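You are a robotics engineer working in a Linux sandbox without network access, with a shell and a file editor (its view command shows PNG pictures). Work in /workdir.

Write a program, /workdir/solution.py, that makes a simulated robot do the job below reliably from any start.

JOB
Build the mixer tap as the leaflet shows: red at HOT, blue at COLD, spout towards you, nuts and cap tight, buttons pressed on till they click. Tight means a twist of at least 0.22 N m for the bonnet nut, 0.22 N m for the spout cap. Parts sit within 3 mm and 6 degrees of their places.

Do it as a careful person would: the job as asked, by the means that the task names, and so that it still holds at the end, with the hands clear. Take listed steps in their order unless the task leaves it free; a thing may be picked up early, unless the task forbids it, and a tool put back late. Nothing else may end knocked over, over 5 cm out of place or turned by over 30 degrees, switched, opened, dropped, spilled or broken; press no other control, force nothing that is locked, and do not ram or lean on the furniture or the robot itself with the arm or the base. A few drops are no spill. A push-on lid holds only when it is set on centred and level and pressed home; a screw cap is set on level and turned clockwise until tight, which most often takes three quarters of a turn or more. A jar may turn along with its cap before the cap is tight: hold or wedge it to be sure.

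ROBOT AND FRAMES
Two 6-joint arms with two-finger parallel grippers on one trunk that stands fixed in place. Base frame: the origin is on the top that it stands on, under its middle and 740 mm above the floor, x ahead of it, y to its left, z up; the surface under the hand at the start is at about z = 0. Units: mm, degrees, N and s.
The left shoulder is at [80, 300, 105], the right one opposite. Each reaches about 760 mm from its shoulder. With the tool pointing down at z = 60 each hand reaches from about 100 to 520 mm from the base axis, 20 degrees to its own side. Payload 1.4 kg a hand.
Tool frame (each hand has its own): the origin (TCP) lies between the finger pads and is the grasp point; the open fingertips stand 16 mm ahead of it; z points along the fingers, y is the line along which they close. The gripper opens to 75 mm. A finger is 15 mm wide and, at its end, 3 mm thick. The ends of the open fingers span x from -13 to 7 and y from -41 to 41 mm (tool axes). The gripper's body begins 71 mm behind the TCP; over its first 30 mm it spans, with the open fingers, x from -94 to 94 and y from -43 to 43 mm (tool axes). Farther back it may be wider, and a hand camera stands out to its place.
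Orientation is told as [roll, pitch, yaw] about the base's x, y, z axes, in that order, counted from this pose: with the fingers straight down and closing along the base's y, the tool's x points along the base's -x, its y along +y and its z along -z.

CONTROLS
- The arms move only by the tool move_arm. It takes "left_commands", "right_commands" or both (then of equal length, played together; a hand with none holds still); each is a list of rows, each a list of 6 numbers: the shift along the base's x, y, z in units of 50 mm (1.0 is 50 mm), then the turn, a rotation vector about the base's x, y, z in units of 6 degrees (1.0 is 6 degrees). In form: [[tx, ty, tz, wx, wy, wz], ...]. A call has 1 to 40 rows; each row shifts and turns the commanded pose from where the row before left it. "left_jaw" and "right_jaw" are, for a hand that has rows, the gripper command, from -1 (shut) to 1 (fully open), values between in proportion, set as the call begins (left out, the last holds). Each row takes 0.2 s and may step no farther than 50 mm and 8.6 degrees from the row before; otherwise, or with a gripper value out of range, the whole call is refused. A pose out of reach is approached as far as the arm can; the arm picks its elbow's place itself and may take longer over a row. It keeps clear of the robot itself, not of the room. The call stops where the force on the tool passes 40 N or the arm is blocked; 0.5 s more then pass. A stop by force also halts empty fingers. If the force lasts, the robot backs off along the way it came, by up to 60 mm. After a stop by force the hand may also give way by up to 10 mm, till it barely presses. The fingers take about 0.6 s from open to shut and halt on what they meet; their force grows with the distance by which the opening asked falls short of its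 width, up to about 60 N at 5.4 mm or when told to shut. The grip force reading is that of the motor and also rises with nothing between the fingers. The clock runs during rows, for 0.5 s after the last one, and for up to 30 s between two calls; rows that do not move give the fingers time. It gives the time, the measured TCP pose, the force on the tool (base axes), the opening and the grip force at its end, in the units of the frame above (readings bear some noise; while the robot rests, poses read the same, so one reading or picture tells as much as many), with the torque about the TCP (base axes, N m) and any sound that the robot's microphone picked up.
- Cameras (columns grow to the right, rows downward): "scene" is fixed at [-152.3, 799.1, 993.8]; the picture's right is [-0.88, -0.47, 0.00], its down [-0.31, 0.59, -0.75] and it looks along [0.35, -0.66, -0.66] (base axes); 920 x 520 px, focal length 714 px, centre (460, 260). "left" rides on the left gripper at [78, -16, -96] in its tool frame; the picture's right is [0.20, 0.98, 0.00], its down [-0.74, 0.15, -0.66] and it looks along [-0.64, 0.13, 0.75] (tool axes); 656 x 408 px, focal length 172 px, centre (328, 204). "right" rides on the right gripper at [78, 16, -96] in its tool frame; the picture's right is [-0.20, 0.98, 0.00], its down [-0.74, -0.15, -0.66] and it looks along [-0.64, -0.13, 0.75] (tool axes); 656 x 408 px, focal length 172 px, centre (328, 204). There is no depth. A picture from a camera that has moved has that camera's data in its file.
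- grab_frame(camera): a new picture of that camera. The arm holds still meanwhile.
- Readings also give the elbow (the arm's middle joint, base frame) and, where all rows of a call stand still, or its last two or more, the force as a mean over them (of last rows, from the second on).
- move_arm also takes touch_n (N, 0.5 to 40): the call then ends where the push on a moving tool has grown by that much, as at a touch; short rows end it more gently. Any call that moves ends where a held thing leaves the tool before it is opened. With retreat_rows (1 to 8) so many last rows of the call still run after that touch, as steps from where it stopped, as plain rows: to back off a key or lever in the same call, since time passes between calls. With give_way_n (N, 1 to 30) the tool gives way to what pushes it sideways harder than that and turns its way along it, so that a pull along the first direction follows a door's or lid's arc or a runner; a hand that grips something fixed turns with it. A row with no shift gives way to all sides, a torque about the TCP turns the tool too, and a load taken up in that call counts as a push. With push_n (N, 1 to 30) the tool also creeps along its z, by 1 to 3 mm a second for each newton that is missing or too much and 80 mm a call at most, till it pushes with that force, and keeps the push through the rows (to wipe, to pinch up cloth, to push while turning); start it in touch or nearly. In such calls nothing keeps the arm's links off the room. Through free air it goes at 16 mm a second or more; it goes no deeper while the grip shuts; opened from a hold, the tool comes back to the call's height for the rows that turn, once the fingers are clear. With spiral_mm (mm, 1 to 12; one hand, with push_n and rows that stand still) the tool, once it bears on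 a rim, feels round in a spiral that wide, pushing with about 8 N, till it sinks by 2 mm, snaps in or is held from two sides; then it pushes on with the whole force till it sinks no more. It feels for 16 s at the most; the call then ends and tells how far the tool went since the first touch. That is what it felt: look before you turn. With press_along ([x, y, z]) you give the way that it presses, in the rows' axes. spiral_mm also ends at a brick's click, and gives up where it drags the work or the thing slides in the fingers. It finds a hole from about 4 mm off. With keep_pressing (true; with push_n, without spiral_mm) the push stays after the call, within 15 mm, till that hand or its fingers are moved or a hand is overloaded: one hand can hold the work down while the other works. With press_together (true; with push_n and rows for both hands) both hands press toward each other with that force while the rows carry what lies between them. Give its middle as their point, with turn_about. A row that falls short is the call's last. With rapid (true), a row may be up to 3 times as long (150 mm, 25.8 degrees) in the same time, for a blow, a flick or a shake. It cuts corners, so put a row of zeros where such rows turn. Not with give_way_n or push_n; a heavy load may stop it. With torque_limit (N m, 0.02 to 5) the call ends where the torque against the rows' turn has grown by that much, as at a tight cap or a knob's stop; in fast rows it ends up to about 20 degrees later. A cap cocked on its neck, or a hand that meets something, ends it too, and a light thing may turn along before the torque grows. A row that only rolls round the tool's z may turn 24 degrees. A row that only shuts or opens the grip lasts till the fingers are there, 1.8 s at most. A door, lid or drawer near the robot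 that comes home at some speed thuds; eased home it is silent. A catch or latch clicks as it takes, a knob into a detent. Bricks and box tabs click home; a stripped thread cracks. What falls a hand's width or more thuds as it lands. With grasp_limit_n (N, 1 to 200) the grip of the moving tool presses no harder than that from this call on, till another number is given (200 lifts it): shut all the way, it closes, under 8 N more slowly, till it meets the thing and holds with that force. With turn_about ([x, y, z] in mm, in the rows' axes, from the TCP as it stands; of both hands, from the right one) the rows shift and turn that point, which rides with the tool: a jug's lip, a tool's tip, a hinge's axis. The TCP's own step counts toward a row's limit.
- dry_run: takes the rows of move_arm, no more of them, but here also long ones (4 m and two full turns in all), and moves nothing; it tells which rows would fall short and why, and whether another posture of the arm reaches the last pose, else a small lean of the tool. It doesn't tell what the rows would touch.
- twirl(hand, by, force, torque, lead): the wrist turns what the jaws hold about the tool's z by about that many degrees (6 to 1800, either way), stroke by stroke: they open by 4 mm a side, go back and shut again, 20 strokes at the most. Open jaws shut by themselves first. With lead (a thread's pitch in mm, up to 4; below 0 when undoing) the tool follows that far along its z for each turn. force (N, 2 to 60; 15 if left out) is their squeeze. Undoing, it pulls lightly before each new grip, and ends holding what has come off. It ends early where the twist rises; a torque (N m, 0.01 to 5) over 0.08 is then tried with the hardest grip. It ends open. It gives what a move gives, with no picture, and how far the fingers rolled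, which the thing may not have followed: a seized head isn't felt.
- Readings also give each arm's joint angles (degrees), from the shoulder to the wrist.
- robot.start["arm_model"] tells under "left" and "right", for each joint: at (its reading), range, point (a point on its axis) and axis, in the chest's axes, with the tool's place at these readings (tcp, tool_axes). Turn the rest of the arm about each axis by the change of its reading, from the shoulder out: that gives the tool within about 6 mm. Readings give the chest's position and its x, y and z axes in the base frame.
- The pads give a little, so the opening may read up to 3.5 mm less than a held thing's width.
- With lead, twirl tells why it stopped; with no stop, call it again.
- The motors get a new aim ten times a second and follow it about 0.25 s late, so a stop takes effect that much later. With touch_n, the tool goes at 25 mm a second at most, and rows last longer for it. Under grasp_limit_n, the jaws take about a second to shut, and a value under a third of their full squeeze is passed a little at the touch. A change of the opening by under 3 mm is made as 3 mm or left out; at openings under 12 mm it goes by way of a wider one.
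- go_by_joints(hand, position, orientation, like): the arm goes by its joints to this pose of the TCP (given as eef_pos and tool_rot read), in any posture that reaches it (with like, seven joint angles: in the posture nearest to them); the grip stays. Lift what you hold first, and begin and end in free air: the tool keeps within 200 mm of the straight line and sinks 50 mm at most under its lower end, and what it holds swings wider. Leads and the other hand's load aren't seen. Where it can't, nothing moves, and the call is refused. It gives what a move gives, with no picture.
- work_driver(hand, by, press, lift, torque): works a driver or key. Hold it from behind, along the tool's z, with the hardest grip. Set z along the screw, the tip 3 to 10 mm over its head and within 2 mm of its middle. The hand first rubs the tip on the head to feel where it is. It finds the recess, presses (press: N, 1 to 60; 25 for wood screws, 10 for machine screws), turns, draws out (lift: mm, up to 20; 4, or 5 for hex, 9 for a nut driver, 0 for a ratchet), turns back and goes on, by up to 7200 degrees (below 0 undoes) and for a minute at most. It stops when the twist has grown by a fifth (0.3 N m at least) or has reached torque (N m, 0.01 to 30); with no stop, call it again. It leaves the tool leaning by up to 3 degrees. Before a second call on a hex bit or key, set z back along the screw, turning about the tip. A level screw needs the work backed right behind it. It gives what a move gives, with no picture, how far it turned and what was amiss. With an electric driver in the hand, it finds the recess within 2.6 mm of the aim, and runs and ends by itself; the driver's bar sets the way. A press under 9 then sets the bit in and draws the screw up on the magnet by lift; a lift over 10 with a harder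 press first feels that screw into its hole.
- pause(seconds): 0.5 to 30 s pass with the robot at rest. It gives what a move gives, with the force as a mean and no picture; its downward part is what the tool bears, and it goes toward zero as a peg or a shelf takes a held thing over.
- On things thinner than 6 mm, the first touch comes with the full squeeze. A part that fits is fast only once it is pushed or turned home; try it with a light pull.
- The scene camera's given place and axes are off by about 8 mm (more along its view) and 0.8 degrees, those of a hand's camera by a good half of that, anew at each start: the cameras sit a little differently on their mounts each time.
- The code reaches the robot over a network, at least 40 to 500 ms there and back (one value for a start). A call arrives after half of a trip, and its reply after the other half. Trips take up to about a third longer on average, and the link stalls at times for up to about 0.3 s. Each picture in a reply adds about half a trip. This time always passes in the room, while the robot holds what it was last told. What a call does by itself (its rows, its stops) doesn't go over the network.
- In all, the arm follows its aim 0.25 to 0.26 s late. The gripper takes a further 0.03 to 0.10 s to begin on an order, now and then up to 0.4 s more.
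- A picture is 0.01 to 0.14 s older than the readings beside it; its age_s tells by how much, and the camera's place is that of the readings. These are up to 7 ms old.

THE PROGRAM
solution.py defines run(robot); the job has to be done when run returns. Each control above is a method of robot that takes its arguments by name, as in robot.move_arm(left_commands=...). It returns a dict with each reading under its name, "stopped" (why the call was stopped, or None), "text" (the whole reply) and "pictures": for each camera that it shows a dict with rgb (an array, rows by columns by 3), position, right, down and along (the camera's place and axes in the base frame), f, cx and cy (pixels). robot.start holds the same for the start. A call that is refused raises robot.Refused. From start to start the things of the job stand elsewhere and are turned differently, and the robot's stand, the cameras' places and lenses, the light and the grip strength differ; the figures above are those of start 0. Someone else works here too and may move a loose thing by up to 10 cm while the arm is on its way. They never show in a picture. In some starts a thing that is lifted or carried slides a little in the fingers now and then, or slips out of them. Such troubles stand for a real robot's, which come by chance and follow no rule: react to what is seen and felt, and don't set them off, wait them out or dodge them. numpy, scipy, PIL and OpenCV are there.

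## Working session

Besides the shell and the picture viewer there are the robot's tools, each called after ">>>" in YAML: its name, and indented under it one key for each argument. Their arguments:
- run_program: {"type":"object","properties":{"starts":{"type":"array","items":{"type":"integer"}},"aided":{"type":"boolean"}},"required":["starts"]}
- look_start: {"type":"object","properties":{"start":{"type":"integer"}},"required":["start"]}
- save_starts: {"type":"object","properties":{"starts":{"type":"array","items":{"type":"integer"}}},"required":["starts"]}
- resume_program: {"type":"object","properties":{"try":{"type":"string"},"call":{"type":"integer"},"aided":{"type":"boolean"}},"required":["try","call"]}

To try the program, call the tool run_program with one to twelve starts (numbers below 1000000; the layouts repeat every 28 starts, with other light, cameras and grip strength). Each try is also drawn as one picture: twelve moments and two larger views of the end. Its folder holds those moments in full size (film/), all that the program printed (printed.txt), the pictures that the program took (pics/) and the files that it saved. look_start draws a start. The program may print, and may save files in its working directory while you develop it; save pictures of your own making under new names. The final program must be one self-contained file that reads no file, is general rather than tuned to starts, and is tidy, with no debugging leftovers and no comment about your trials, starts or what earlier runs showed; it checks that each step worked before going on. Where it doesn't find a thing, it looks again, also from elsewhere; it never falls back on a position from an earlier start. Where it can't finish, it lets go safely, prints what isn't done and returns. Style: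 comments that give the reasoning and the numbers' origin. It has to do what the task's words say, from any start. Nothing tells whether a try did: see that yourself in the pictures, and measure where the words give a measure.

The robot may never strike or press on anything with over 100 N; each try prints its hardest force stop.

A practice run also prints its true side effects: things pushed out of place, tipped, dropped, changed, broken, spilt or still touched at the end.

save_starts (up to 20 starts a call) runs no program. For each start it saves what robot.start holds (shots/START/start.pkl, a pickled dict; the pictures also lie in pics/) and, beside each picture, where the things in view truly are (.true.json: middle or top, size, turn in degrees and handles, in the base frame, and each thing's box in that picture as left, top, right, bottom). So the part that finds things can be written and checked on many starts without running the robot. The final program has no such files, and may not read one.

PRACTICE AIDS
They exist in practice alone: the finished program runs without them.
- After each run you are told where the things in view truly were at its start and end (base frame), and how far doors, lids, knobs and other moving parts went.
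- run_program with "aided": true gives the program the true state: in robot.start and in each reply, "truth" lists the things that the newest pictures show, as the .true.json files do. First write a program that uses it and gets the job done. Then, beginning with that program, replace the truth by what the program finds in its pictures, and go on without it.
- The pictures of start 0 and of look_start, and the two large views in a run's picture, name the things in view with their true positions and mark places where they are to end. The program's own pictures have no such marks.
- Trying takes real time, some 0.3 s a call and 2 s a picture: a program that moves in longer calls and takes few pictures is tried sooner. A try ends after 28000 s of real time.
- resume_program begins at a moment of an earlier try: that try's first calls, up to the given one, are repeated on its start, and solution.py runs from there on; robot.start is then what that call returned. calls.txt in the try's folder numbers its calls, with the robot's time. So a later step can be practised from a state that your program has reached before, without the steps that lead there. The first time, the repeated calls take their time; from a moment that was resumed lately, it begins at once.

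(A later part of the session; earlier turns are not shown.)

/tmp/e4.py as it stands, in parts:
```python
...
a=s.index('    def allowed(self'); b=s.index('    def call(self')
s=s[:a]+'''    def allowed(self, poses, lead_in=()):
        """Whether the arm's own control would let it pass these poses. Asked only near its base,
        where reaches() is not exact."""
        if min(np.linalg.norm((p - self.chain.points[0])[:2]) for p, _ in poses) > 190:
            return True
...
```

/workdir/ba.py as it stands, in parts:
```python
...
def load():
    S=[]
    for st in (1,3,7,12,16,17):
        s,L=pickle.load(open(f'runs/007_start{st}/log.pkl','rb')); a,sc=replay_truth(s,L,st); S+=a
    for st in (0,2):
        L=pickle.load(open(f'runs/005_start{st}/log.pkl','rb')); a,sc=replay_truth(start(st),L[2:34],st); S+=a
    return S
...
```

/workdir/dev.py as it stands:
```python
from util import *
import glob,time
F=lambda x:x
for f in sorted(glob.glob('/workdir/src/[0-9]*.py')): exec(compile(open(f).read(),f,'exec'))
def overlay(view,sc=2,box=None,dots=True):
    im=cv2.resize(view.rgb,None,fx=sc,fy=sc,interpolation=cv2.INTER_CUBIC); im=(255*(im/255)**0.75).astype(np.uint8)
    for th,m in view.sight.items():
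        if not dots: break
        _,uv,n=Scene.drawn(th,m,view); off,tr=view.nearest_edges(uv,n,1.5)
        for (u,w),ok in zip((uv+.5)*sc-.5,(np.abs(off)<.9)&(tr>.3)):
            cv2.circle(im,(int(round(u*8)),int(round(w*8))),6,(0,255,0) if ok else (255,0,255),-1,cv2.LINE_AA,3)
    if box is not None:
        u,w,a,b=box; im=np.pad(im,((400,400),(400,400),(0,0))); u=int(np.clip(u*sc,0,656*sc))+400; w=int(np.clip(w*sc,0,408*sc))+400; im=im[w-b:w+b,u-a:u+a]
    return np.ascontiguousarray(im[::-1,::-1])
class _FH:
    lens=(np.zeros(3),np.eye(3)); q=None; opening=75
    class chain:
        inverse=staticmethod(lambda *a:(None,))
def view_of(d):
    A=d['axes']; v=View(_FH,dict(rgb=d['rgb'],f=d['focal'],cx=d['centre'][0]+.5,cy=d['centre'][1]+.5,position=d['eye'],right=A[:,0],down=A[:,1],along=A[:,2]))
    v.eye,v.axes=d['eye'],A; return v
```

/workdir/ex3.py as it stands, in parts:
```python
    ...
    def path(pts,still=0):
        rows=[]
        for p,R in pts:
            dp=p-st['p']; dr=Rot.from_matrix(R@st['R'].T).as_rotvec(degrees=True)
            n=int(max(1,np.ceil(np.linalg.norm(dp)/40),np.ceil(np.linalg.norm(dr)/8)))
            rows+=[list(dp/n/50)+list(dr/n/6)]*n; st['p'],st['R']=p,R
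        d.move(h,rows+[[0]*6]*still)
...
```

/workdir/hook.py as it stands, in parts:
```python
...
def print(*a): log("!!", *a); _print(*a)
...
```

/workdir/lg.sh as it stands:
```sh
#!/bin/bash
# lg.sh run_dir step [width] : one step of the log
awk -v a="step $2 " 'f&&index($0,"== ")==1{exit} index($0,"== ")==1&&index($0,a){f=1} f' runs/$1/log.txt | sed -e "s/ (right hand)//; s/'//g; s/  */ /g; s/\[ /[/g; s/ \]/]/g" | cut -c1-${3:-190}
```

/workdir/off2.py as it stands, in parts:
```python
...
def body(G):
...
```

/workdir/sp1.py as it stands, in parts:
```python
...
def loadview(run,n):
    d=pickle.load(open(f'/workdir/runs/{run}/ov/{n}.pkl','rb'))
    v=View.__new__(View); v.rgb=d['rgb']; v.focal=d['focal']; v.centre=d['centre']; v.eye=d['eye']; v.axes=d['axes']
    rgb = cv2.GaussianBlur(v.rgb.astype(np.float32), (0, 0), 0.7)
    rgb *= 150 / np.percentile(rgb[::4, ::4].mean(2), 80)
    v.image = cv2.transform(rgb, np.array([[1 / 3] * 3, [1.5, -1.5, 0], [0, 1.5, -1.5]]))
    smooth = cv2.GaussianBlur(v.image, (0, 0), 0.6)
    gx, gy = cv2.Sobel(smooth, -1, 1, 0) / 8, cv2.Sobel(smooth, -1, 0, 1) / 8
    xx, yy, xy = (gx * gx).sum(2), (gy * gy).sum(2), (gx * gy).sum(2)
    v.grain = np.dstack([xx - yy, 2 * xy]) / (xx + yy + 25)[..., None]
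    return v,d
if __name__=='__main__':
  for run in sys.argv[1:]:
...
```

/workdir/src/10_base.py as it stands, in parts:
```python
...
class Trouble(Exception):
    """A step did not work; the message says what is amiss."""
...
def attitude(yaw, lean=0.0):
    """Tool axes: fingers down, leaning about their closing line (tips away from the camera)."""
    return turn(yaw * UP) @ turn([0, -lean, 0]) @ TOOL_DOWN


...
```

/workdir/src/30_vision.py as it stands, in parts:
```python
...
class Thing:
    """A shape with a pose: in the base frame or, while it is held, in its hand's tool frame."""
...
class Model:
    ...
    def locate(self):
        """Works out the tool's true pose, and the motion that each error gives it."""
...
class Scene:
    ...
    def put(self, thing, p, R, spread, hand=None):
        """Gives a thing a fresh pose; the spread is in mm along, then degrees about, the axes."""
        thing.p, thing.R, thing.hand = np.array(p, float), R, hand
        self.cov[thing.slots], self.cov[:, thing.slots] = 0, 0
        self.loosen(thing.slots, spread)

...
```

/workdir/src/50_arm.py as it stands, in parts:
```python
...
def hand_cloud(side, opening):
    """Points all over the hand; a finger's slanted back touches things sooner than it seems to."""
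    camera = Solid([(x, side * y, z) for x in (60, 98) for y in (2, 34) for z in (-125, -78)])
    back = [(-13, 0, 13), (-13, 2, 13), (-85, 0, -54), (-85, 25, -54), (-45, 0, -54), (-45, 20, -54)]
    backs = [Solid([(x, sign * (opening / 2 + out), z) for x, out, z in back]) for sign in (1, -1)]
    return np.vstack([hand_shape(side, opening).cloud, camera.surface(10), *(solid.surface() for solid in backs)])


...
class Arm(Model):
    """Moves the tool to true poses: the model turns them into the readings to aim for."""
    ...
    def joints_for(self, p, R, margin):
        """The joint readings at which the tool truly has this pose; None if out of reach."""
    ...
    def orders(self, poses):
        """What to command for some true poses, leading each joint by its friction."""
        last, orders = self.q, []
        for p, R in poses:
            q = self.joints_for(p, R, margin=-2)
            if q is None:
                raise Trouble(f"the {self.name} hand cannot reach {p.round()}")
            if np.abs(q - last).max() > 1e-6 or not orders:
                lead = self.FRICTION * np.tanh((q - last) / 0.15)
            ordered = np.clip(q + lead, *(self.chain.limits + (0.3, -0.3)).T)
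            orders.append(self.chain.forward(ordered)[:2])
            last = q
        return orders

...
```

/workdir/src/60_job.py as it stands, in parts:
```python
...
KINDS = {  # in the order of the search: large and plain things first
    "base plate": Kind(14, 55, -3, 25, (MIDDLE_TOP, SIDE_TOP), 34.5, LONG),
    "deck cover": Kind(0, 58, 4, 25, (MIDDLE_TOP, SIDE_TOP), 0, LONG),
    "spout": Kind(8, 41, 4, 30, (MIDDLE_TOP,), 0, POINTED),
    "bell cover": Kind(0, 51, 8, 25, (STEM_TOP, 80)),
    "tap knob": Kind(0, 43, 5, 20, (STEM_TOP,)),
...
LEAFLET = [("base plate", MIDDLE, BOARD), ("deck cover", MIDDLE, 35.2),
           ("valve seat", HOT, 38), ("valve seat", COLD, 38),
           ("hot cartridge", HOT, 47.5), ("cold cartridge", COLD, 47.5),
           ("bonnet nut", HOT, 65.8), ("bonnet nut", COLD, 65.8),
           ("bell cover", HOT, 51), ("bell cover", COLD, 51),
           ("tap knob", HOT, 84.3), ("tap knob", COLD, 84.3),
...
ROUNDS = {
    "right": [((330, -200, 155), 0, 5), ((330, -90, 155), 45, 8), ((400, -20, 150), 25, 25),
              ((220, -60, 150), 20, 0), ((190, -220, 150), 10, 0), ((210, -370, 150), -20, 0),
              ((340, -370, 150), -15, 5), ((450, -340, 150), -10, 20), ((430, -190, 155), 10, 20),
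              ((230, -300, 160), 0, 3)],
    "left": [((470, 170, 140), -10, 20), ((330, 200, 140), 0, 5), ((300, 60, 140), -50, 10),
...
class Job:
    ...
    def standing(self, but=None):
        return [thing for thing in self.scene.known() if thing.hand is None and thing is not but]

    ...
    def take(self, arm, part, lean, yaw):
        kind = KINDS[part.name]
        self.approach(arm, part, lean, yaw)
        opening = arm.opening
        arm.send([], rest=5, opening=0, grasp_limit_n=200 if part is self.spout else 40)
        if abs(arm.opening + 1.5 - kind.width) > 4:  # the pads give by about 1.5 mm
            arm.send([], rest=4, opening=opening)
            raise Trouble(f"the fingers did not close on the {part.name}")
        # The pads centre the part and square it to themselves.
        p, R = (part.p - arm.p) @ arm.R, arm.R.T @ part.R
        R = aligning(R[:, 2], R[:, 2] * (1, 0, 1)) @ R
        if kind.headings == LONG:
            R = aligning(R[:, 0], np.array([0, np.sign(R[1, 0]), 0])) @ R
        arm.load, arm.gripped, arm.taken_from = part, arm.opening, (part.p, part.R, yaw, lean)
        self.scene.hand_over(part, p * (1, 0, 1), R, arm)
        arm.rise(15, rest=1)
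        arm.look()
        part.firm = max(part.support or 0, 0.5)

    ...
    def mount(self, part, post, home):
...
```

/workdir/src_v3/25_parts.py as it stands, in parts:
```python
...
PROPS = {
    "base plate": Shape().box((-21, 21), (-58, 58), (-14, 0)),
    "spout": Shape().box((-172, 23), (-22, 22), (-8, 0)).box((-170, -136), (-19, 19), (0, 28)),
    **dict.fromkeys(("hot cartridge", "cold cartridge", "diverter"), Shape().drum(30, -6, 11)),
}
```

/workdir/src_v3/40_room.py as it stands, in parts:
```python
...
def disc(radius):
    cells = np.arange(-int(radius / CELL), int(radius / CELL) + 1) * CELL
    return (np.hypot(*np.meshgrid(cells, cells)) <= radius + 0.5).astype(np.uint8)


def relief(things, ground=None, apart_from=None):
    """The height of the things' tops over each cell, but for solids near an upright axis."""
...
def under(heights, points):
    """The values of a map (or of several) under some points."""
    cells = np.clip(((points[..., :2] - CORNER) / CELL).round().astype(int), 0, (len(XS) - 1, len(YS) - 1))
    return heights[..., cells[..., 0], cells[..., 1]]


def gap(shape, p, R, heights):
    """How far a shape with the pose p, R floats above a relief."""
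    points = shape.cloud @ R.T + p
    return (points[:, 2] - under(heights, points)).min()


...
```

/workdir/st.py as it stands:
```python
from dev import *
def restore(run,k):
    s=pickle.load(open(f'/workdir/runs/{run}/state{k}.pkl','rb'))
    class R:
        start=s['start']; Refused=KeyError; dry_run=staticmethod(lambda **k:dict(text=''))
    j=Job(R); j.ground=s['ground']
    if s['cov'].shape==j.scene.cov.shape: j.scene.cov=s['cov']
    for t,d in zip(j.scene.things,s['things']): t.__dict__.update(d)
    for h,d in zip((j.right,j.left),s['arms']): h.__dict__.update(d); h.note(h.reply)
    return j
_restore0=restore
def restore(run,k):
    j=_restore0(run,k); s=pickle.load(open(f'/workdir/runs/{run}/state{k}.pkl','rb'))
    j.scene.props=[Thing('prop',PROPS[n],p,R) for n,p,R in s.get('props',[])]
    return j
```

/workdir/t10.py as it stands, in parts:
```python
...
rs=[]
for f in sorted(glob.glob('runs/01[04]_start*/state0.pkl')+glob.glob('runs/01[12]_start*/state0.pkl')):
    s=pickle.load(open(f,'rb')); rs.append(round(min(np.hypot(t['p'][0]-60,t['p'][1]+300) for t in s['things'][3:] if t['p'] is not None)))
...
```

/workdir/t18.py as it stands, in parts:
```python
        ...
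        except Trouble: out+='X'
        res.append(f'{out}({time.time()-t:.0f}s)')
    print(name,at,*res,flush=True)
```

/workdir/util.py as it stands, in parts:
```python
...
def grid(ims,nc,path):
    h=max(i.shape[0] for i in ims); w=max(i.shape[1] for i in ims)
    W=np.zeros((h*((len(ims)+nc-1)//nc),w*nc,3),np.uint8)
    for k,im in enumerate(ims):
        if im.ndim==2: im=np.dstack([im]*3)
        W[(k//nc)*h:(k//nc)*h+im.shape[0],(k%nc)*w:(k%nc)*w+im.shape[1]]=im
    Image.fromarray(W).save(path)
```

```bash
cd /workdir; cp -r src src_v4; cat > feas.py <<'E'
# planning-only run of the whole job with an ideal arm: feas.py RUN [seed] ; seed>0 shakes the calibration and moves parts
from st import *
import sys,io,contextlib
np.set_printoptions(suppress=True,precision=0,linewidth=220)
NOTE=[]; J=[None]
def follow(self,poses,rest=2,opening=None,**o):
    j=J[0]
    if opening is not None: self.opening=opening
    for p,R in poses:
        q=self.joints_for(p,R,-2)
        if q is None: raise Trouble(f'cannot reach {p.round()}')
    if 'touch_n' not in o and len(poses)>6:
        ob=relief([t for t in j.standing() if t.loose or self.load is None or True],j.ground)
        for p,R in poses[3:-3]:
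            pts=hand_cloud(self.side,round(self.opening))@R.T+p
            if (under(ob,pts)-pts[:,2]).max()>2: NOTE.append(f'HIT{p.round()}'); break
    self.q=q; self.p,self.R=poses[-1]
def send(self,poses,rest=2,opening=None,**o):
    assert not poses
    if 'push_n' in o: self.clicks+=1
    if opening is not None: self.opening=opening if opening or o.get('grasp_limit_n',0)<20 else J[0].wanted-1.5
Arm.follow=Arm.go=follow; Arm.send=send; Arm.look=lambda s:None; Arm.allowed=lambda *a:True
Job.confirm=lambda *a:None; Job.stroke=lambda *a,**k:True
_take,_relay,_set=Job.take,Job.relay,Job.set_down
def take(self,arm,part,*a):
    self.wanted=KINDS[part.name].width; NOTE.append(f'{arm.name[0]}{a[0].lean if hasattr(a[0],"lean") else a[0]}'); return _take(self,arm,part,*a)
def set_down(self,arm,p,R,*a,**k):
    part=arm.load; g=gap(part.shape,p,R,relief(self.standing(),self.ground))
    if g<-1: NOTE.append(f'OVERLAP{g:.0f}')
    return _set(self,arm,p,R,*a,**k)
Job.take,Job.set_down=take,set_down
def prepare(run,k,seed):
    j=J[0]=restore(run,k); rng=np.random.default_rng(seed)
    if not np.isfinite(j.right.wall): j.right.wall=-490
    for t in j.parts: t.tried=[]
    if not j.scene.props: j.scene.props=[Thing("prop",PROPS[p.name],p.p,p.R) for p in j.standing() if p.name in PROPS]
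    if seed:
        for h in (j.left,j.right): h.errors=rng.normal(size=len(h.SPREAD))*h.SPREAD*0.9; h.locate()
    return j,rng
def shove(j,part,rng):
    h=cv2.dilate(relief(j.standing(part),j.ground),disc(6))
    for _ in range(300):
        p=(part.p+np.r_[rng.uniform(-100,100,2),0])*(1,1,0)
        if 30<np.linalg.norm(p-part.p)<100 and gap(part.shape,p,part.R,h)>-.5 and p[0]>120 and min(np.hypot(p[0]-60,abs(p[1])-300),999)>100: part.p=p; return
def job(run,seed=0,shoves=0.0):
    j,rng=prepare(run,0,seed); out=[]; t=time.time()
    if any(p.p is None for p in j.parts): return 'missing '+str([p.name for p in j.parts if p.p is None])
    for name,post,home in LEAFLET:
        part=min((p for p in j.parts if p.name==name and p.loose),key=j.covered); NOTE.clear()
        if rng.random()<shoves and name not in PROPS: shove(j,part,rng); NOTE.append('~')
        at=part.p.round()[:2]
        try:
            f=io.StringIO()
            with contextlib.redirect_stdout(f): j.mount(part,post,home)
        except Trouble as e:
            NOTE.append(f'<<{name} {at} {e}>>'); part.loose=False; j.left.load=j.right.load=None
            j.scene.put(part,j.body.p+j.body.R@(0,post,home),j.body.R,[0]*6)
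            for h in (j.left,j.right):
                pl,y,l=ROUNDS[h.name][-1]; h.p,h.R=np.array(pl,float),attitude(y,l); h.q=h.joints_for(h.p,h.R,-5)
        out.append(','.join(NOTE))
    return ' '.join(out)+f' {time.time()-t:.0f}s'
RUNS={int(r.split('start')[1])%28:os.path.basename(r) for r in sorted(glob.glob('/workdir/runs/0[1-9][0-9]_start*')) if os.path.exists(r+'/state0.pkl')} if (os:=__import__('os')) else 0
if __name__=='__main__':
    ls=[int(x) for x in sys.argv[1].split(',')] if sys.argv[1] not in('odd','even') else [k for k in sorted(RUNS) if k%2==(sys.argv[1]=='odd')]
    for l in ls: print(l,RUNS[l],job(RUNS[l],int(sys.argv[2])*(l+100) if len(sys.argv)>2 else 0,float(sys.argv[3]) if len(sys.argv)>3 else 0),flush=True)
E
export OMP_NUM_THREADS=1; (timeout 560 python3 feas.py odd > /tmp/o.txt 2>&1 &) ; timeout 560 python3 feas.py even > /tmp/e.txt 2>&1; sleep 5; cat /tmp/e.txt /tmp/o.txt | cut -c1-400
```

```text
0 018_start56 l35,OVERLAP-31,r35,OVERLAP-31,<<base plate [350. 126.] the hand finds no way to mount the base plate>> r0 r0 r0 l0,r0 l0,r0 r5 r0 r5 r0 l0,r5 l5,r0 r5 r0 l0,r0 r0 r20 r0 r-5 35s
2 014_start30 r15 r0 r0 r0 l0,r0 l0,r0 r0 r0 r0 r5 l0,r0 l15,r0 r0 r0 l0,r0 r0 r0 r0 r0 29s
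4 014_start32 r20 r0 r0 r0 l0,r0 l0,r0 r0 r0 r0 r0 l0,r0 l25,r0 r0 r0 l0,r0 r0 r-5,r0 r0 r0 30s
6 018_start62 r20 r0 r0 r0 l0,r0 l0,r0 r0 r0 r0 r0 <<tap knob [600. 108.] neither hand can take the tap knob>> l0,r0 r0 r0 l0,r0 r0 r0 r0 r-5 25s
8 014_start36 r20 r0 r0 r0 l0,r0 l0,r0 r0 r0 r5 r0 l0,r0 l0,r0 r0 r0 l0,r0 r0 r10 r0 r0 30s
10 014_start38 r25 r0 r0 r0 l0,r0 l0,r0 r0 r0 r0 r0 l0,r0 l20,r0 r0 r0 l0,r0 r0 r0 r0 r0 31s
12 011_start12 r20 r0 r0 r0 l0,r0 l0,r0 r0 r0 r0 r0 l0,r0 l20,r0 r0 r0 l15,r0 r0 r30,<<spout [ 527. -428.] the right hand finds no way to [ 522. -426.   62.]>> r0 r0 29s
14 018_start70 r20 r0 r0 r0 l0,r0 l0,r0 r0 r0 r0 r0 l25,r0 l0,r0 r0 r0 l0,r0 r0 r0 r0 r0 29s
16 014_start44 r10 r0 r0 r0 l0,r0 l0,r0 r0 r0 r0 r0 l0,r0 l20,r0 r0 r0 l0,r0 r0 r0 r0 r0 29s
18 018_start46 r20 r0 r0 r0 l0,r0 l0,r0 r0 r0 r0 r0 l0,r0 l5,r0 r0 r0 l0,r0 r0 r0 r0 r0 31s
20 017_start48 r20 r0 r0 r0 l0,r0 l0,r0 r0 r0 r5 r0 l10,r0 l0,r0 r0 r0 l0,r0 r0 r5 r0 r0 30s
22 018_start50 r15 r0 r0 r0 l0,r0 l0,r0 r0 r0 r5 r0 l0,r0 l20,r0 r0 r0 l0,r0 r0 r5 r0 r0 32s
24 017_start52 r20 r0 r0 r0 l0,r0 l0,r0 r0 r0 r0 r0 l0,r0 l15,r0 r0 r0 l0,r0 r0 r15 r0 r0 33s
26 018_start54 missing ['tap knob']
1 018_start57 r15 r0 r0 r0 l0,r0 l0,r0 r0 r0 r0 r0 l0,r0 l20,r0 r0 r0 l0,r0 r0 r15 r0 r0 31s
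3 011_start3 r20 r0 r0 r0 l0,r0 l0,r0 r0 r0 r0 r0 l0,r0 l25,r0 r0 r0 l0,r0 r0 r0 r0 r0 28s
5 014_start33 r10 r0 r0 r0 l0,r0 l0,r0 r0 r0 r5 r0 l0,r5 l5,r0 r0 r0 l0,r0 r0 r5 r0 r0 31s
9 018_start65 r15 r0 r0 r0 l0,r0 l0,r0 r5 r0 r5 r0 l5,r5 l0,r0 r5 r0 l0,r0 r0 r30 r0 r-10 33s
11 017_start67 r25 r0 r0 r0 l0,r5 l0,r0 r5 r0 r10 r0 l0,r5 l25,r0 r5 r0 l0,r5 r0 r0 r0 r0 30s
13 014_start41 r20 r0 r0 r0 l0,r0 l0,r0 r0 r0 r5 r0 l0,r5 l5,r0 r0 r0 l0,r0 r0 r5 r0 r0 32s
15 014_start43 r20 r0 r0 r0 l0,r0 l0,r0 r0 r0 r0 r0 l30,r0 l0,r0 r0 r0 l0,r0 r0 r10 r-5 r0 30s
17 017_start45 r20 r0 r0 r0 l0,r0 l0,r0 r0 r0 r0 r0 l0,r0 l15,r0 r0 r0 l0,r0 r0 r0 r0 r0 29s
19 017_start47 r20 r0 r0 r0 l0,r0 l0,r0 r0 r0 r5 r0 l0,r0 l15,r0 r0 r0 l0,r0 r0 r20 r0 r5 29s
21 017_start49 r20 r0 r0 r0 l0,r0 l0,r0 r0 r0 r0 r0 l0,r0 l15,r0 r0 r0 l0,r0 r0 r0 r0 r-5 31s
23 018_start51 r25 r0 r0 r0 l0,r5 l0,r0 r5 r0 r5 r0 l0,r5 l5,r0 r5 r0 l0,r5 r0 r0 r0 r0 32s
25 018_start53 r20 r0 r0 r0 l0,r0 l0,r0 r0 r0 r0 r0 l0,r0 l25,r0 r0 r0 l0,r0 r0 r0 r0 r0 29s
```

```bash
cd /workdir; ./lg.sh 018_start55 7 210 | grep -v -E "settle|align" | head -64
```

```text
== bonnet nut -100.0 step 7 call 463 real 783s
 PLAN right bonnet nut [421.5 -81.6 0.3] [8.6 0. 55. 5. 0.]
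 821 #464 r travel/travel 15 {right_jaw: 0.63} tcp [99. 110. 39.2] F [0.3 0.5 -0.3] w 60.9 g 0.1
 LOOK 150 take/approach bonnet nut sup 0.89 at [97.9 110.1 0.3] tilt [0. 0.] hd -0.1 sw -0.24 
 822 #466 r take/approach 4 tcp [99.5 109.7 22.8] F [-0.6 0.2 0.] w 60.9 g 0.0
 LOOK 151 take/approach bonnet nut sup 0.77 at [97.9 110.1 0.3] tilt [0. 0.] hd -0.1 sw -0.23 
 826 #469 r place/take 5 {grasp_limit_n: 40, right_jaw: -1.0} tcp [98.2 111.4 18.1] F [-1.6 -2.7 0.5] w 38.1 g 32.0
 827 #470 r place/take 4 tcp [98.5 111. 32.3] F [-0.6 -1.4 -1.4] w 38.1 g 32.3 foot [97.7 109.9 14.5]
 LOOK 152 place/take bonnet nut sup 0.89 at [98.6 110.2 14.2] tilt [0.1 0.] hd -0.1 sw -0.08 inhand [0.5 -0.3 17.4] 0.1 {bonnet nut: 0.37}
 831 #472 r insert/travel 14 tcp [8. -88.1 139.8] F [1.7 0.1 -0.7] w 38.1 g 32.3 foot [7.5 -88.5 122.4]
 DROP bonnet nut [329.3 -279.4 122.4]
 832 #473 r insert/travel 4 {right_jaw: 0.2} tcp [1.2 -99.7 140.] F [1.3 0.2 0.3] w 44.9 g 0.0 foot [0.8 -100.1 122.6]
!! Trouble: the bonnet nut was dropped on purpose.
 837 #474 r travel/travel 16 {right_jaw: 1.0} tcp [-20.9 -99. 148.] F [-0.5 -0.5 -1.2] w 75.1 g 0.0
 LOOK 153 <genexpr>/view_from 
 841 #476 r travel/travel 16 {right_jaw: 1.0} tcp [-18.8 -102.4 150.4] F [-0.6 0.2 -0.1] w 75.1 g 0.0
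 LOOK 154 <genexpr>/view_from 
 845 #478 r travel/travel 17 {right_jaw: 1.0} tcp [-18.7 -101.4 150.1] F [0.8 -0.3 1.] w 75.1 g 0.1
 LOOK 155 <genexpr>/view_from {bell cover: 0.24}
 SEEK 6 bonnet nut [322.5 -290.9 122.6] [153, 154, 155]
 CAND [bonnet nut] 0 3 [(0.29, 0.51, [434.0, -304.0]), (0.15, 0.08, [333.0, -8.0]), (0.17, 0.06, [359.0, 16.0])]
 FALLEN 3 0.63 [434.3 -304.2 2.8] axis [-0.12, -0.01, 0.99] hd -4 1s
 PLAN right bonnet nut [434.9 -304. 0.1] [14.8 0. 90. 25. 0.]
 854 #480 r travel/travel 30 {right_jaw: 0.63} tcp [113.5 -111.4 39.4] F [-0.3 0.2 0.6] w 60.9 g 0.0
 LOOK 156 take/approach bonnet nut sup 0.44 at [112.8 -112. 0.2] tilt [-0. -0.] hd -4.2 sw 0.03 {bell cover: 0.18}
!! Trouble: the bell cover is not where it was.
 857 #482 r travel/travel 10 {right_jaw: 1.0} tcp [81.6 -36.9 149.9] F [-1. -1.4 -0.9] w 74.8 g 0.0
 LOOK 157 <genexpr>/view_from bonnet nut sup 0.4 at [112.9 -112.1 0.2] tilt [-0. -0.] hd -4.2 sw 0.04 
 861 #484 r travel/travel 17 {right_jaw: 1.0} tcp [83.4 -39.4 151.] F [-2.4 -0.4 -1.1] w 74.8 g 0.0
 LOOK 158 <genexpr>/view_from bonnet nut sup 0.54 at [112.9 -112.1 0.2] tilt [-0. -0.] hd -4.2 sw 0.05 
 865 #486 r travel/travel 17 {right_jaw: 1.0} tcp [82.5 -39.5 148.9] F [1.6 0.2 1.] w 74.8 g 0.0
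 LOOK 159 <genexpr>/view_from bonnet nut sup 0.43 at [112.8 -112.2 0.3] tilt [-0. -0.] hd -4.2 sw 0.05 
 SEEK 7 bell cover [424.4 -226.1 0.3] [157, 158, 159]
 CAND [bell cover] 0 3 [(0.87, 0.65, [430.0, -222.0]), (0.56, 0.29, [508.0, 212.0]), (0.51, 0.24, [402.0, 187.0])]
 PLAN right bonnet nut [434.3 -304.1 0.4] [15. 5. 45. 25. 0.]
 871 #488 r travel/travel 23 {right_jaw: 0.63} tcp [111.9 -113.4 39.2] F [0.1 0.4 0.3] w 60.9 g 0.0
 LOOK 160 take/approach bonnet nut sup 0.64 at [112.7 -112.2 0.4] tilt [-0. -0.] hd -4.1 sw 0.07 
 873 #490 r take/approach 4 tcp [113.8 -113. 22.9] F [-0.3 -0.7 0.5] w 60.9 g 0.1
 LOOK 161 take/approach bonnet nut sup 0.59 at [112.7 -112.2 0.4] tilt [-0. -0.] hd -4.2 sw 0.07 {body: 0.28, base plate: 0.35, deck cover: 0.29}
 878 #494 r place/take 5 {grasp_limit_n: 40, right_jaw: -1.0} tcp [112.3 -112.9 18.5] F [0.6 1.3 1.] w 37.4 g 32.5
 880 #495 r place/take 4 tcp [112.4 -112.4 32.4] F [0.6 -0.4 0.1] w 37.4 g 31.6 foot [112.8 -111.9 14.3]
 LOOK 162 place/take bonnet nut sup 0.69 at [112.5 -112.4 13.5] tilt [-1.6 -1.6] hd -4.0 sw 0.07 inhand [0.7 -0.3 18.] -2.3 {base plate: 0.24}
 883 #497 r travel/travel 13 tcp [1.1 -99.2 138.6] F [1.4 -0.1 0.4] w 37.4 g 32.1 foot [1.3 -99.4 120.6]
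 LOOK 163 place/insert bonnet nut sup 0.6 at [1.9 -99.8 120.1] tilt [-0.4 -0.1] hd -20.3 sw 0.08 inhand [0.7 -0.4 18.] -2.1 
 892 #507 r insert/touch 6 {touch_n: 10} tcp [0.1 -99.8 125.3] F [1.1 -0.3 0.2] w 37.4 g 32.2 foot [0.2 -100.2 107.4]
 LOOK 167 insert/arrived bonnet nut sup 0.58 at [0.1 -100.2 107.5] tilt [-0.2 0.2] hd -20.5 sw 0.08 inhand [0.7 -0.4 17.9] -1.7 
 894 #509 r insert/touch 8 {touch_n: 10} tcp [0.2 -100.6 96.8] F [-0.5 0.5 0.4] w 37.4 g 31.7 foot [0.3 -101. 78.9]
 LOOK 168 insert/arrived bonnet nut sup 0.64 at [0.1 -100.2 79.1] tilt [-0.2 0.2] hd -20.5 sw 0.09 inhand [0.7 -0.4 17.9] -1.7 
 896 #511 r insert/touch 6 {touch_n: 10} tcp [-0. -99.5 92.9] F [-0.7 -0.1 0.9] w 37.4 g 31.8 foot [0.1 -99.9 75.] stopped in row 4: TOUCH
 LOOK 169 insert/arrived bonnet nut sup 0.66 at [0.1 -100. 75.5] tilt [-2.1 -0.8] hd -20.5 sw 0.19 inhand [0.7 -0.4 17.6] 0.4 
 913 #513 r insert/push 3 {push_n: 10, press_along: [0, 0, -1], spiral_mm: 3} tcp [-0.2 -101.1 92.3] F [1.1 1.4 8.9] w 37.4 g 31.6 foot [-0.1 -101.3 74.8] the right tool went since the first touch: [-0.3, -0.7,
 LOOK 170 insert/arrived bonnet nut sup 0.62 at [0. -100.4 75.6] tilt [-3.8 -2.] hd -20.8 sw 0.10 inhand [0.5 -0.4 17.2] 1.8 
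 915 #515 r place/insert 5 tcp [0.2 -99.1 93.6] F [-1.1 0.7 3.7] w 37.4 g 32.0 foot [-0.6 -99.8 76.5]
 LOOK 171 place/insert bonnet nut sup 0.68 at [0.3 -100.2 76.4] tilt [-0.3 -0.1] hd -20.4 sw 0.09 inhand [0.5 -0.4 17.1] 1.9 
 917 #517 r insert/touch 6 {touch_n: 10} tcp [1.5 -99.4 93.4] F [-0.1 0.3 2.3] w 37.4 g 31.9 foot [0.7 -100.1 76.2] stopped in row 3: TOUCH
 LOOK 172 insert/arrived bonnet nut sup 0.65 at [0.4 -100.2 75.8] tilt [-0.4 -0.2] hd -20.4 sw 0.09 inhand [0.5 -0.4 17.2] 2.3 
 934 #519 r insert/push 3 {push_n: 10, press_along: [0, 0, -1], spiral_mm: 3} tcp [0.8 -100.7 92.7] F [2.3 1.1 9.6] w 37.4 g 31.9 foot [0.1 -101.2 75.5] the right tool went since the first touch: [-0.2, -0.5, -
 LOOK 173 insert/arrived bonnet nut sup 0.71 at [0.2 -100.5 75.6] tilt [-1.1 -0.8] hd -20.7 sw 0.07 inhand [0.4 -0.5 17.2] 2.6 
 936 #521 r place/insert 3 tcp [0.2 -100. 93.6] F [-0.2 1.9 2.1] w 37.4 g 31.7 foot [-0.6 -100.9 76.4]
 LOOK 174 place/insert bonnet nut sup 0.65 at [0.2 -100.5 76.1] tilt [-0.6 0.2] hd -20.5 sw 0.08 inhand [0.3 -0.5 17.3] 2.7 
 945 #532 r insert/touch 6 {touch_n: 10} tcp [2.1 -99.7 92.9] F [-1.4 -0.4 1.2] w 37.4 g 31.7 foot [1.2 -100.5 75.7] stopped in row 3: TOUCH
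 LOOK 178 insert/arrived bonnet nut sup 0.66 at [0.6 -100.5 75.9] tilt [-0.2 0.1] hd -20.6 sw 0.07 inhand [0.3 -0.5 17.3] 3.1 
 962 #534 r insert/push 3 {push_n: 10, press_along: [0, 0, -1], spiral_mm: 3} tcp [0.7 -101.5 92.6] F [2.8 3.1 10.4] w 37.4 g 31.6 foot [-0.1 -102.1 75.3] the right tool went since the first touch: [-0.2, -0.5,
 LOOK 179 insert/arrived bonnet nut sup 0.7 at [0.4 -100.7 75.5] tilt [-0.9 -0.7] hd -20.7 sw 0.07 inhand [0.3 -0.5 17.3] 3.2 
```

```bash
cd /workdir; export OMP_NUM_THREADS=1; grep -E "LOOK|SEEK|!!|DROP|FALLEN" runs/018_start57/log.txt | sed -n '/DROP bonnet/,$p' | cut -c1-150 | sed 's/  */ /g' | grep -v align | head -22; echo; grep -E "LOOK|SEEK|!!|DROP|FALLEN" runs/018_start65/log.txt | sed -n '/DROP bonnet/,$p' | cut -c1-150 | sed 's/  */ /g' | grep -v -E "align|view_from" | head -42;  python3 cr.py 018_start55 260 "bonnet nut:40:150,151,152,160,161,162"
```

```text
 DROP bonnet nut [ 372.5 -126.1 86.2]
!! Trouble: the bonnet nut was dropped on purpose.
 LOOK 107 <genexpr>/view_from 
 LOOK 108 <genexpr>/view_from 
 LOOK 109 <genexpr>/view_from {'base plate': 0.23}
 SEEK 3 bonnet nut [340.6 -98.9 121.5] [107, 108, 109]
 FALLEN 3 0.78 [444.5 -76.9 0.7] axis [0.02, 0.0, 1.0] hd 4 1s
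 LOOK 110 take/approach bonnet nut sup 0.86 at [124.3 111.4 0. ] tilt [-0. 0.] hd 4.4 sw -0.13 {'body': 0.37}
 LOOK 111 take/approach bonnet nut sup 0.83 at [124.3 111.4 0. ] tilt [-0. 0.] hd 4.4 sw -0.12 
 LOOK 112 place/take bonnet nut sup 0.82 at [125.2 111.8 18.1] tilt [-0. 0.] hd 4.4 sw -0.20 inhand [ 1. -0.2 18.6] -0.5 {'body': 0.4, 'bonnet nut
 LOOK 113 place/insert bonnet nut sup 0.72 at [ -0.6 99.9 120.9] tilt [ 0.3 -0.1] hd -39.3 sw -0.21 inhand [ 1.1 -0.2 18.6] -0.6 
 LOOK 116 insert/arrived bonnet nut sup 0.7 at [ 0.9 100.2 106.1] tilt [-0. -0.] hd -40.1 sw -0.19 inhand [ 1.1 -0.2 18.6] -0.9 
 LOOK 119 insert/arrived bonnet nut sup 0.67 at [-0.3 99.5 77.2] tilt [-0. -0.] hd -40.2 sw -0.19 inhand [ 1.1 -0.3 18.6] -0.9 {'bonnet nut': 0.18}
 LOOK 121 insert/arrived bonnet nut sup 0.79 at [-0.5 99.9 70.8] tilt [-0.2 -0.1] hd -40.1 sw -0.19 inhand [ 1.2 -0.3 18.6] -1.1 {'bonnet nut': 0.07}
 LOOK 122 mount/place bonnet nut sup 0.86 at [ -0.1 100.1 70.6] tilt [ 0.2 -0.4] hd -40.1 sw -0.17 {'bonnet nut': 0.23}
!! Trouble: the bonnet nut is not where it was.
 LOOK 123 <genexpr>/view_from bonnet nut sup 0.92 at [ -0. 100. 70.3] tilt [ 0.3 -0.5] hd -40.1 sw -0.15 
 LOOK 124 <genexpr>/view_from bonnet nut sup 0.6 at [ -0. 100.1 70.3] tilt [ 0.3 -0.8] hd -40.1 sw -0.13 
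 LOOK 125 <genexpr>/view_from bonnet nut sup 0.51 at [ -0. 100.1 70.2] tilt [ 0.4 -0.5] hd -40.1 sw -0.11 
 SEEK 4 bonnet nut [445.2 -76.7 0.3] [123, 124, 125]
 FALLEN 3 0.25 [320.7 -87.8 80.8] axis [-0.04, -0.17, 0.98] hd -5 1s
 LOOK 126 <genexpr>/view_from bonnet nut sup 0.86 at [ -0. 100.1 70.2] tilt [ 0.3 -0.5] hd -40.1 sw -0.11 

 DROP bonnet nut [345.8 -95.8 121.2]
!! Trouble: the bonnet nut was dropped on purpose.
 SEEK 7 bonnet nut [324.6 -89.4 121.8] [117, 118, 119]
 FALLEN 3 0.72 [410.6 -57.9 1.1] axis [0.04, -0.04, 1.0] hd 5 1s
 LOOK 120 take/approach bonnet nut sup 0.89 at [ 87.1 130.4 0. ] tilt [-0. -0.] hd 4.9 sw -0.14 
 LOOK 121 take/approach bonnet nut sup 0.83 at [ 87.1 130.4 0. ] tilt [-0. -0.] hd 4.9 sw -0.12 
 LOOK 122 place/take bonnet nut sup 0.88 at [ 85.9 131. 12.7] tilt [0.4 0. ] hd 5.0 sw -0.08 inhand [-0.4 -0.3 16.2] -0.3 {'bonnet nut': 0.33}
 LOOK 123 place/insert bonnet nut sup 0.75 at [ 0.5 99.1 122.7] tilt [0.1 0.2] hd 50.0 sw -0.14 inhand [-0.5 -0.4 16.2] -0.2 {'bonnet nut': 0.05}
 LOOK 125 insert/arrived bonnet nut sup 0.75 at [ 0.9 100.6 108.7] tilt [-0.1 -0.1] hd 50.2 sw -0.15 inhand [-0.5 -0.4 16.2] -0.2 {'bonnet nut': 0.0
 LOOK 127 insert/arrived bonnet nut sup 0.74 at [ 0.2 100.5 79.6] tilt [-0.1 0.5] hd 50.2 sw -0.07 inhand [-0.4 -0.4 16.3] -0.9 {'bonnet nut': 0.0
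 LOOK 129 insert/arrived bonnet nut sup 0.73 at [ -0.4 100.1 70.2] tilt [0. 0.2] hd 50.3 sw -0.06 inhand [-0.4 -0.4 16.4] -1.2 {'deck cover': 0.39,
 LOOK 130 mount/place bonnet nut sup 0.7 at [ -0.3 100. 70. ] tilt [0.2 0.1] hd 50.3 sw -0.05 {'bonnet nut': 0.04}
!! Trouble: the bonnet nut is not where it was.
 SEEK 8 bonnet nut [411.7 -58.1 0.1] [131, 132, 133]
 FALLEN 3 0.35 [321. -87. 77.9] axis [0.19, -0.27, 0.94] hd 1 1s
 SEEK 9 bonnet nut [411.7 -58.1 0.1] [131, 132, 133, 134, 135, 136, 137, 138, 139, 140, 141, 142, 143, 144, 145, 146, 147, 148]
 FALLEN 18 0.35 [324.7 -87.8 76.6] axis [-0.19, -0.19, 0.96] hd 0 5s
 LOOK 149 tighten/approach bonnet nut sup 0.8 at [ -0.2 100. 70.1] tilt [0.1 0. ] hd 0.0 sw -0.06 
 LOOK 150 tighten/approach bonnet nut sup 0.78 at [ -0.2 100. 70.1] tilt [0.2 0.1] hd 0.0 sw -0.06 
 LOOK 151 mount/tighten bonnet nut sup 0.75 at [-0.1 99.8 69.4] tilt [ 0.1 -0.2] hd 0.0 sw -0.07 {'base plate': 0.38}
 LOOK 152 mount/tighten bonnet nut sup 0.83 at [-0.1 99.8 68.9] tilt [ 0.1 -0.1] hd 0.0 sw -0.07 
 LOOK 153 mount/tighten bonnet nut sup 0.84 at [-0. 99.8 68.6] tilt [ 0.2 -0.1] hd 0.0 sw -0.07 {'base plate': 0.39}
 LOOK 154 mount/tighten bonnet nut sup 0.84 at [-0.1 99.8 68.2] tilt [ 0.1 -0.2] hd 0.0 sw -0.07 
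 LOOK 155 mount/tighten bonnet nut sup 0.84 at [-0.1 99.8 67.7] tilt [ 0.2 -0.2] hd 0.0 sw -0.07 
 LOOK 156 mount/tighten bonnet nut sup 0.81 at [-0.1 99.9 67.3] tilt [ 0.2 -0.1] hd 0.0 sw -0.07 
 LOOK 157 mount/tighten bonnet nut sup 0.8 at [ -0.1 100. 66.9] tilt [ 0.1 -0.1] hd -0.0 sw -0.07 
 LOOK 158 mount/tighten bonnet nut sup 0.83 at [-0.1 99.9 66.3] tilt [ 0.2 -0.2] hd 0.0 sw -0.07 
 LOOK 159 mount/tighten bonnet nut sup 0.8 at [-0.1 99.9 66. ] tilt [ 0.1 -0.2] hd 0.0 sw -0.07 
 LOOK 160 mount/tighten bonnet nut sup 0.83 at [-0.1 99.9 65.7] tilt [ 0.2 -0.2] hd 0.0 sw -0.07 
 LOOK 161 mount/tighten bonnet nut sup 0.74 at [-0.1 99.9 65.5] tilt [0.1 0.1] hd 0.0 sw -0.07 {'base plate': 0.0}
 LOOK 162 mount/tighten bonnet nut sup 0.73 at [-0. 99.9 65.5] tilt [0.1 0.1] hd -0.0 sw -0.07 
 SEEK 10 bonnet nut [411.7 -58.1 0.1] [163, 164, 165]
 FALLEN 3 0.46 [ 490.1 -115.3 0.1] axis [0.08, 0.15, 0.99] hd -1 1s
 LOOK 166 take/approach bonnet nut sup 0.49 at [166. 72.7 0.1] tilt [-0. -0.] hd -0.6 sw -0.30 
 LOOK 167 take/approach bonnet nut sup 0.5 at [165.9 72.7 0.1] tilt [-0. -0.] hd -0.6 sw -0.30 
 LOOK 168 relay/take bonnet nut sup 0.55 at [164.5 72.7 11.5] tilt [2.3 0.8] hd -0.5 sw 0.30 inhand [ 4. -0.2 20.3] -22.0 
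 LOOK 169 relay/set_down bonnet nut sup 0.46 at [-86.5 188.2 14.7] tilt [0.4 0.1] hd 44.2 sw 0.31 inhand [ 4. -0.2 20.2] -22.3 {'deck cover': 0.26}
 LOOK 170 relay/set_down bonnet nut sup 0.51 at [-84.3 189.7 -0. ] tilt [-0. -0.] hd 44.5 sw 0.24 {'deck cover': 0.35}
 LOOK 171 take/approach bonnet nut sup 0.54 at [-84.3 189.4 -0. ] tilt [-0. -0.] hd 44.5 sw 0.16 
 LOOK 172 take/approach bonnet nut sup 0.62 at [-84.2 189.4 -0.1] tilt [-0. -0.] hd 44.5 sw 0.13 
 LOOK 173 place/take bonnet nut sup 0.45 at [-82.9 191. 13.8] tilt [-1.1 -2.1] hd 44.6 sw 0.12 inhand [-1.1 -0.3 18.2] 2.5 
 LOOK 174 place/insert bonnet nut sup 0.57 at [ 0.8 -100.7 122.4] tilt [-0.5 0.4] hd -14.7 sw 0.14 inhand [-1.1 -0.3 18.1] 2.7 
```

View /workdir/v/a.png

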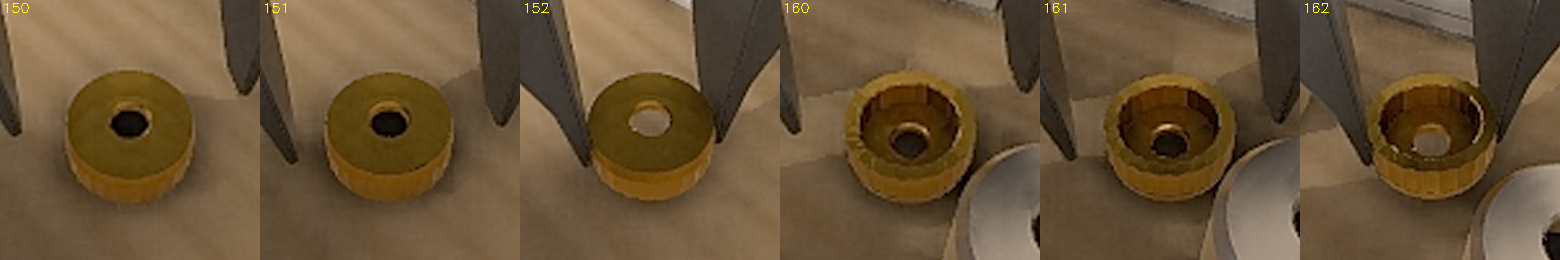

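```bash
cd /workdir; export OMP_NUM_THREADS=1; for r in 50 51 70 65 53 54 57; do echo $r; grep -E "SEEK" runs/018_start$r/log.txt | tail -2 | cut -c1-100; done; cat > full.py <<'E'
# full.py scale run:n ... : whole pictures, turned upright, no overlay
from util import *
import sys,pickle
ims=[]
for a in sys.argv[2:]:
    run,ns=a.split(':')
    for n in ns.split(','):
        d=pickle.load(open(f'runs/{run}/ov/{n}.pkl','rb')); k=float(sys.argv[1]); im=(255*(cv2.resize(d['rgb'],None,fx=k,fy=k)/255)**.75).astype(np.uint8)
        im=np.ascontiguousarray(im[::-1,::-1]); cv2.putText(im,f'{run[-2:]}:{n}',(2,14),0,.5,(255,255,0)); ims.append(im)
grid(ims,int(1600/(656*k)),'v/a.png')
E
```

```text
50
  SEEK 10 spout [ 421.3 -321.2  113.7] [275, 276, 277]
  SEEK 11 spout [ 421.3 -321.2  113.7] [275, 276, 277, 278, 279, 280, 281, 282, 283, 284, 285, 286, 
51
  SEEK 7 spout [ 371.8 -264.3  121.7] [257, 258, 259]
  SEEK 8 spout [ 371.8 -264.3  121.7] [257, 258, 259, 260, 261, 262, 263, 264, 265, 266, 267, 268, 2
70
  SEEK 8 spout [ 345.2 -229.   121.3] [270, 271, 272]
  SEEK 9 spout [ 345.2 -229.   121.3] [270, 271, 272, 273, 274, 275, 276, 277, 278, 279, 280, 281, 2
65
  SEEK 13 tap knob [ 326.3 -290.   122.1] [385, 386, 387]
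  SEEK 14 tap knob [ 326.3 -290.   122.1] [385, 386, 387, 388, 389, 390, 391, 392, 393, 394, 395, 39
53
  SEEK 1 base plate [ 325.6 -143.6  121.7] [19, 20, 21]
  SEEK 2 valve seat [ 294.2 -246.8   98.8] [50, 51, 52]
54
  SEEK 2 tap knob [ 300. -100.    0.] [16, 17, 18, 19, 20, 21, 22, 23, 24, 25, 26, 27, 28, 29, 30, 3
  SEEK 3 base plate [331.3 -96.2 122.9] [37, 38, 39]
57
  SEEK 14 bonnet nut [319.4 -88.2 114. ] [231, 232, 233]
  SEEK 15 bonnet nut [319.4 -88.2 114. ] [231, 232, 233, 234, 235, 236, 237, 238, 239, 240, 241, 242
```

```bash
cd /workdir; export OMP_NUM_THREADS=1; python3 full.py 0.8 018_start50:275,276,277 018_start51:257,258,259 018_start70:270,271,272 018_start65:385,386,387
```

```text
(no output)
```

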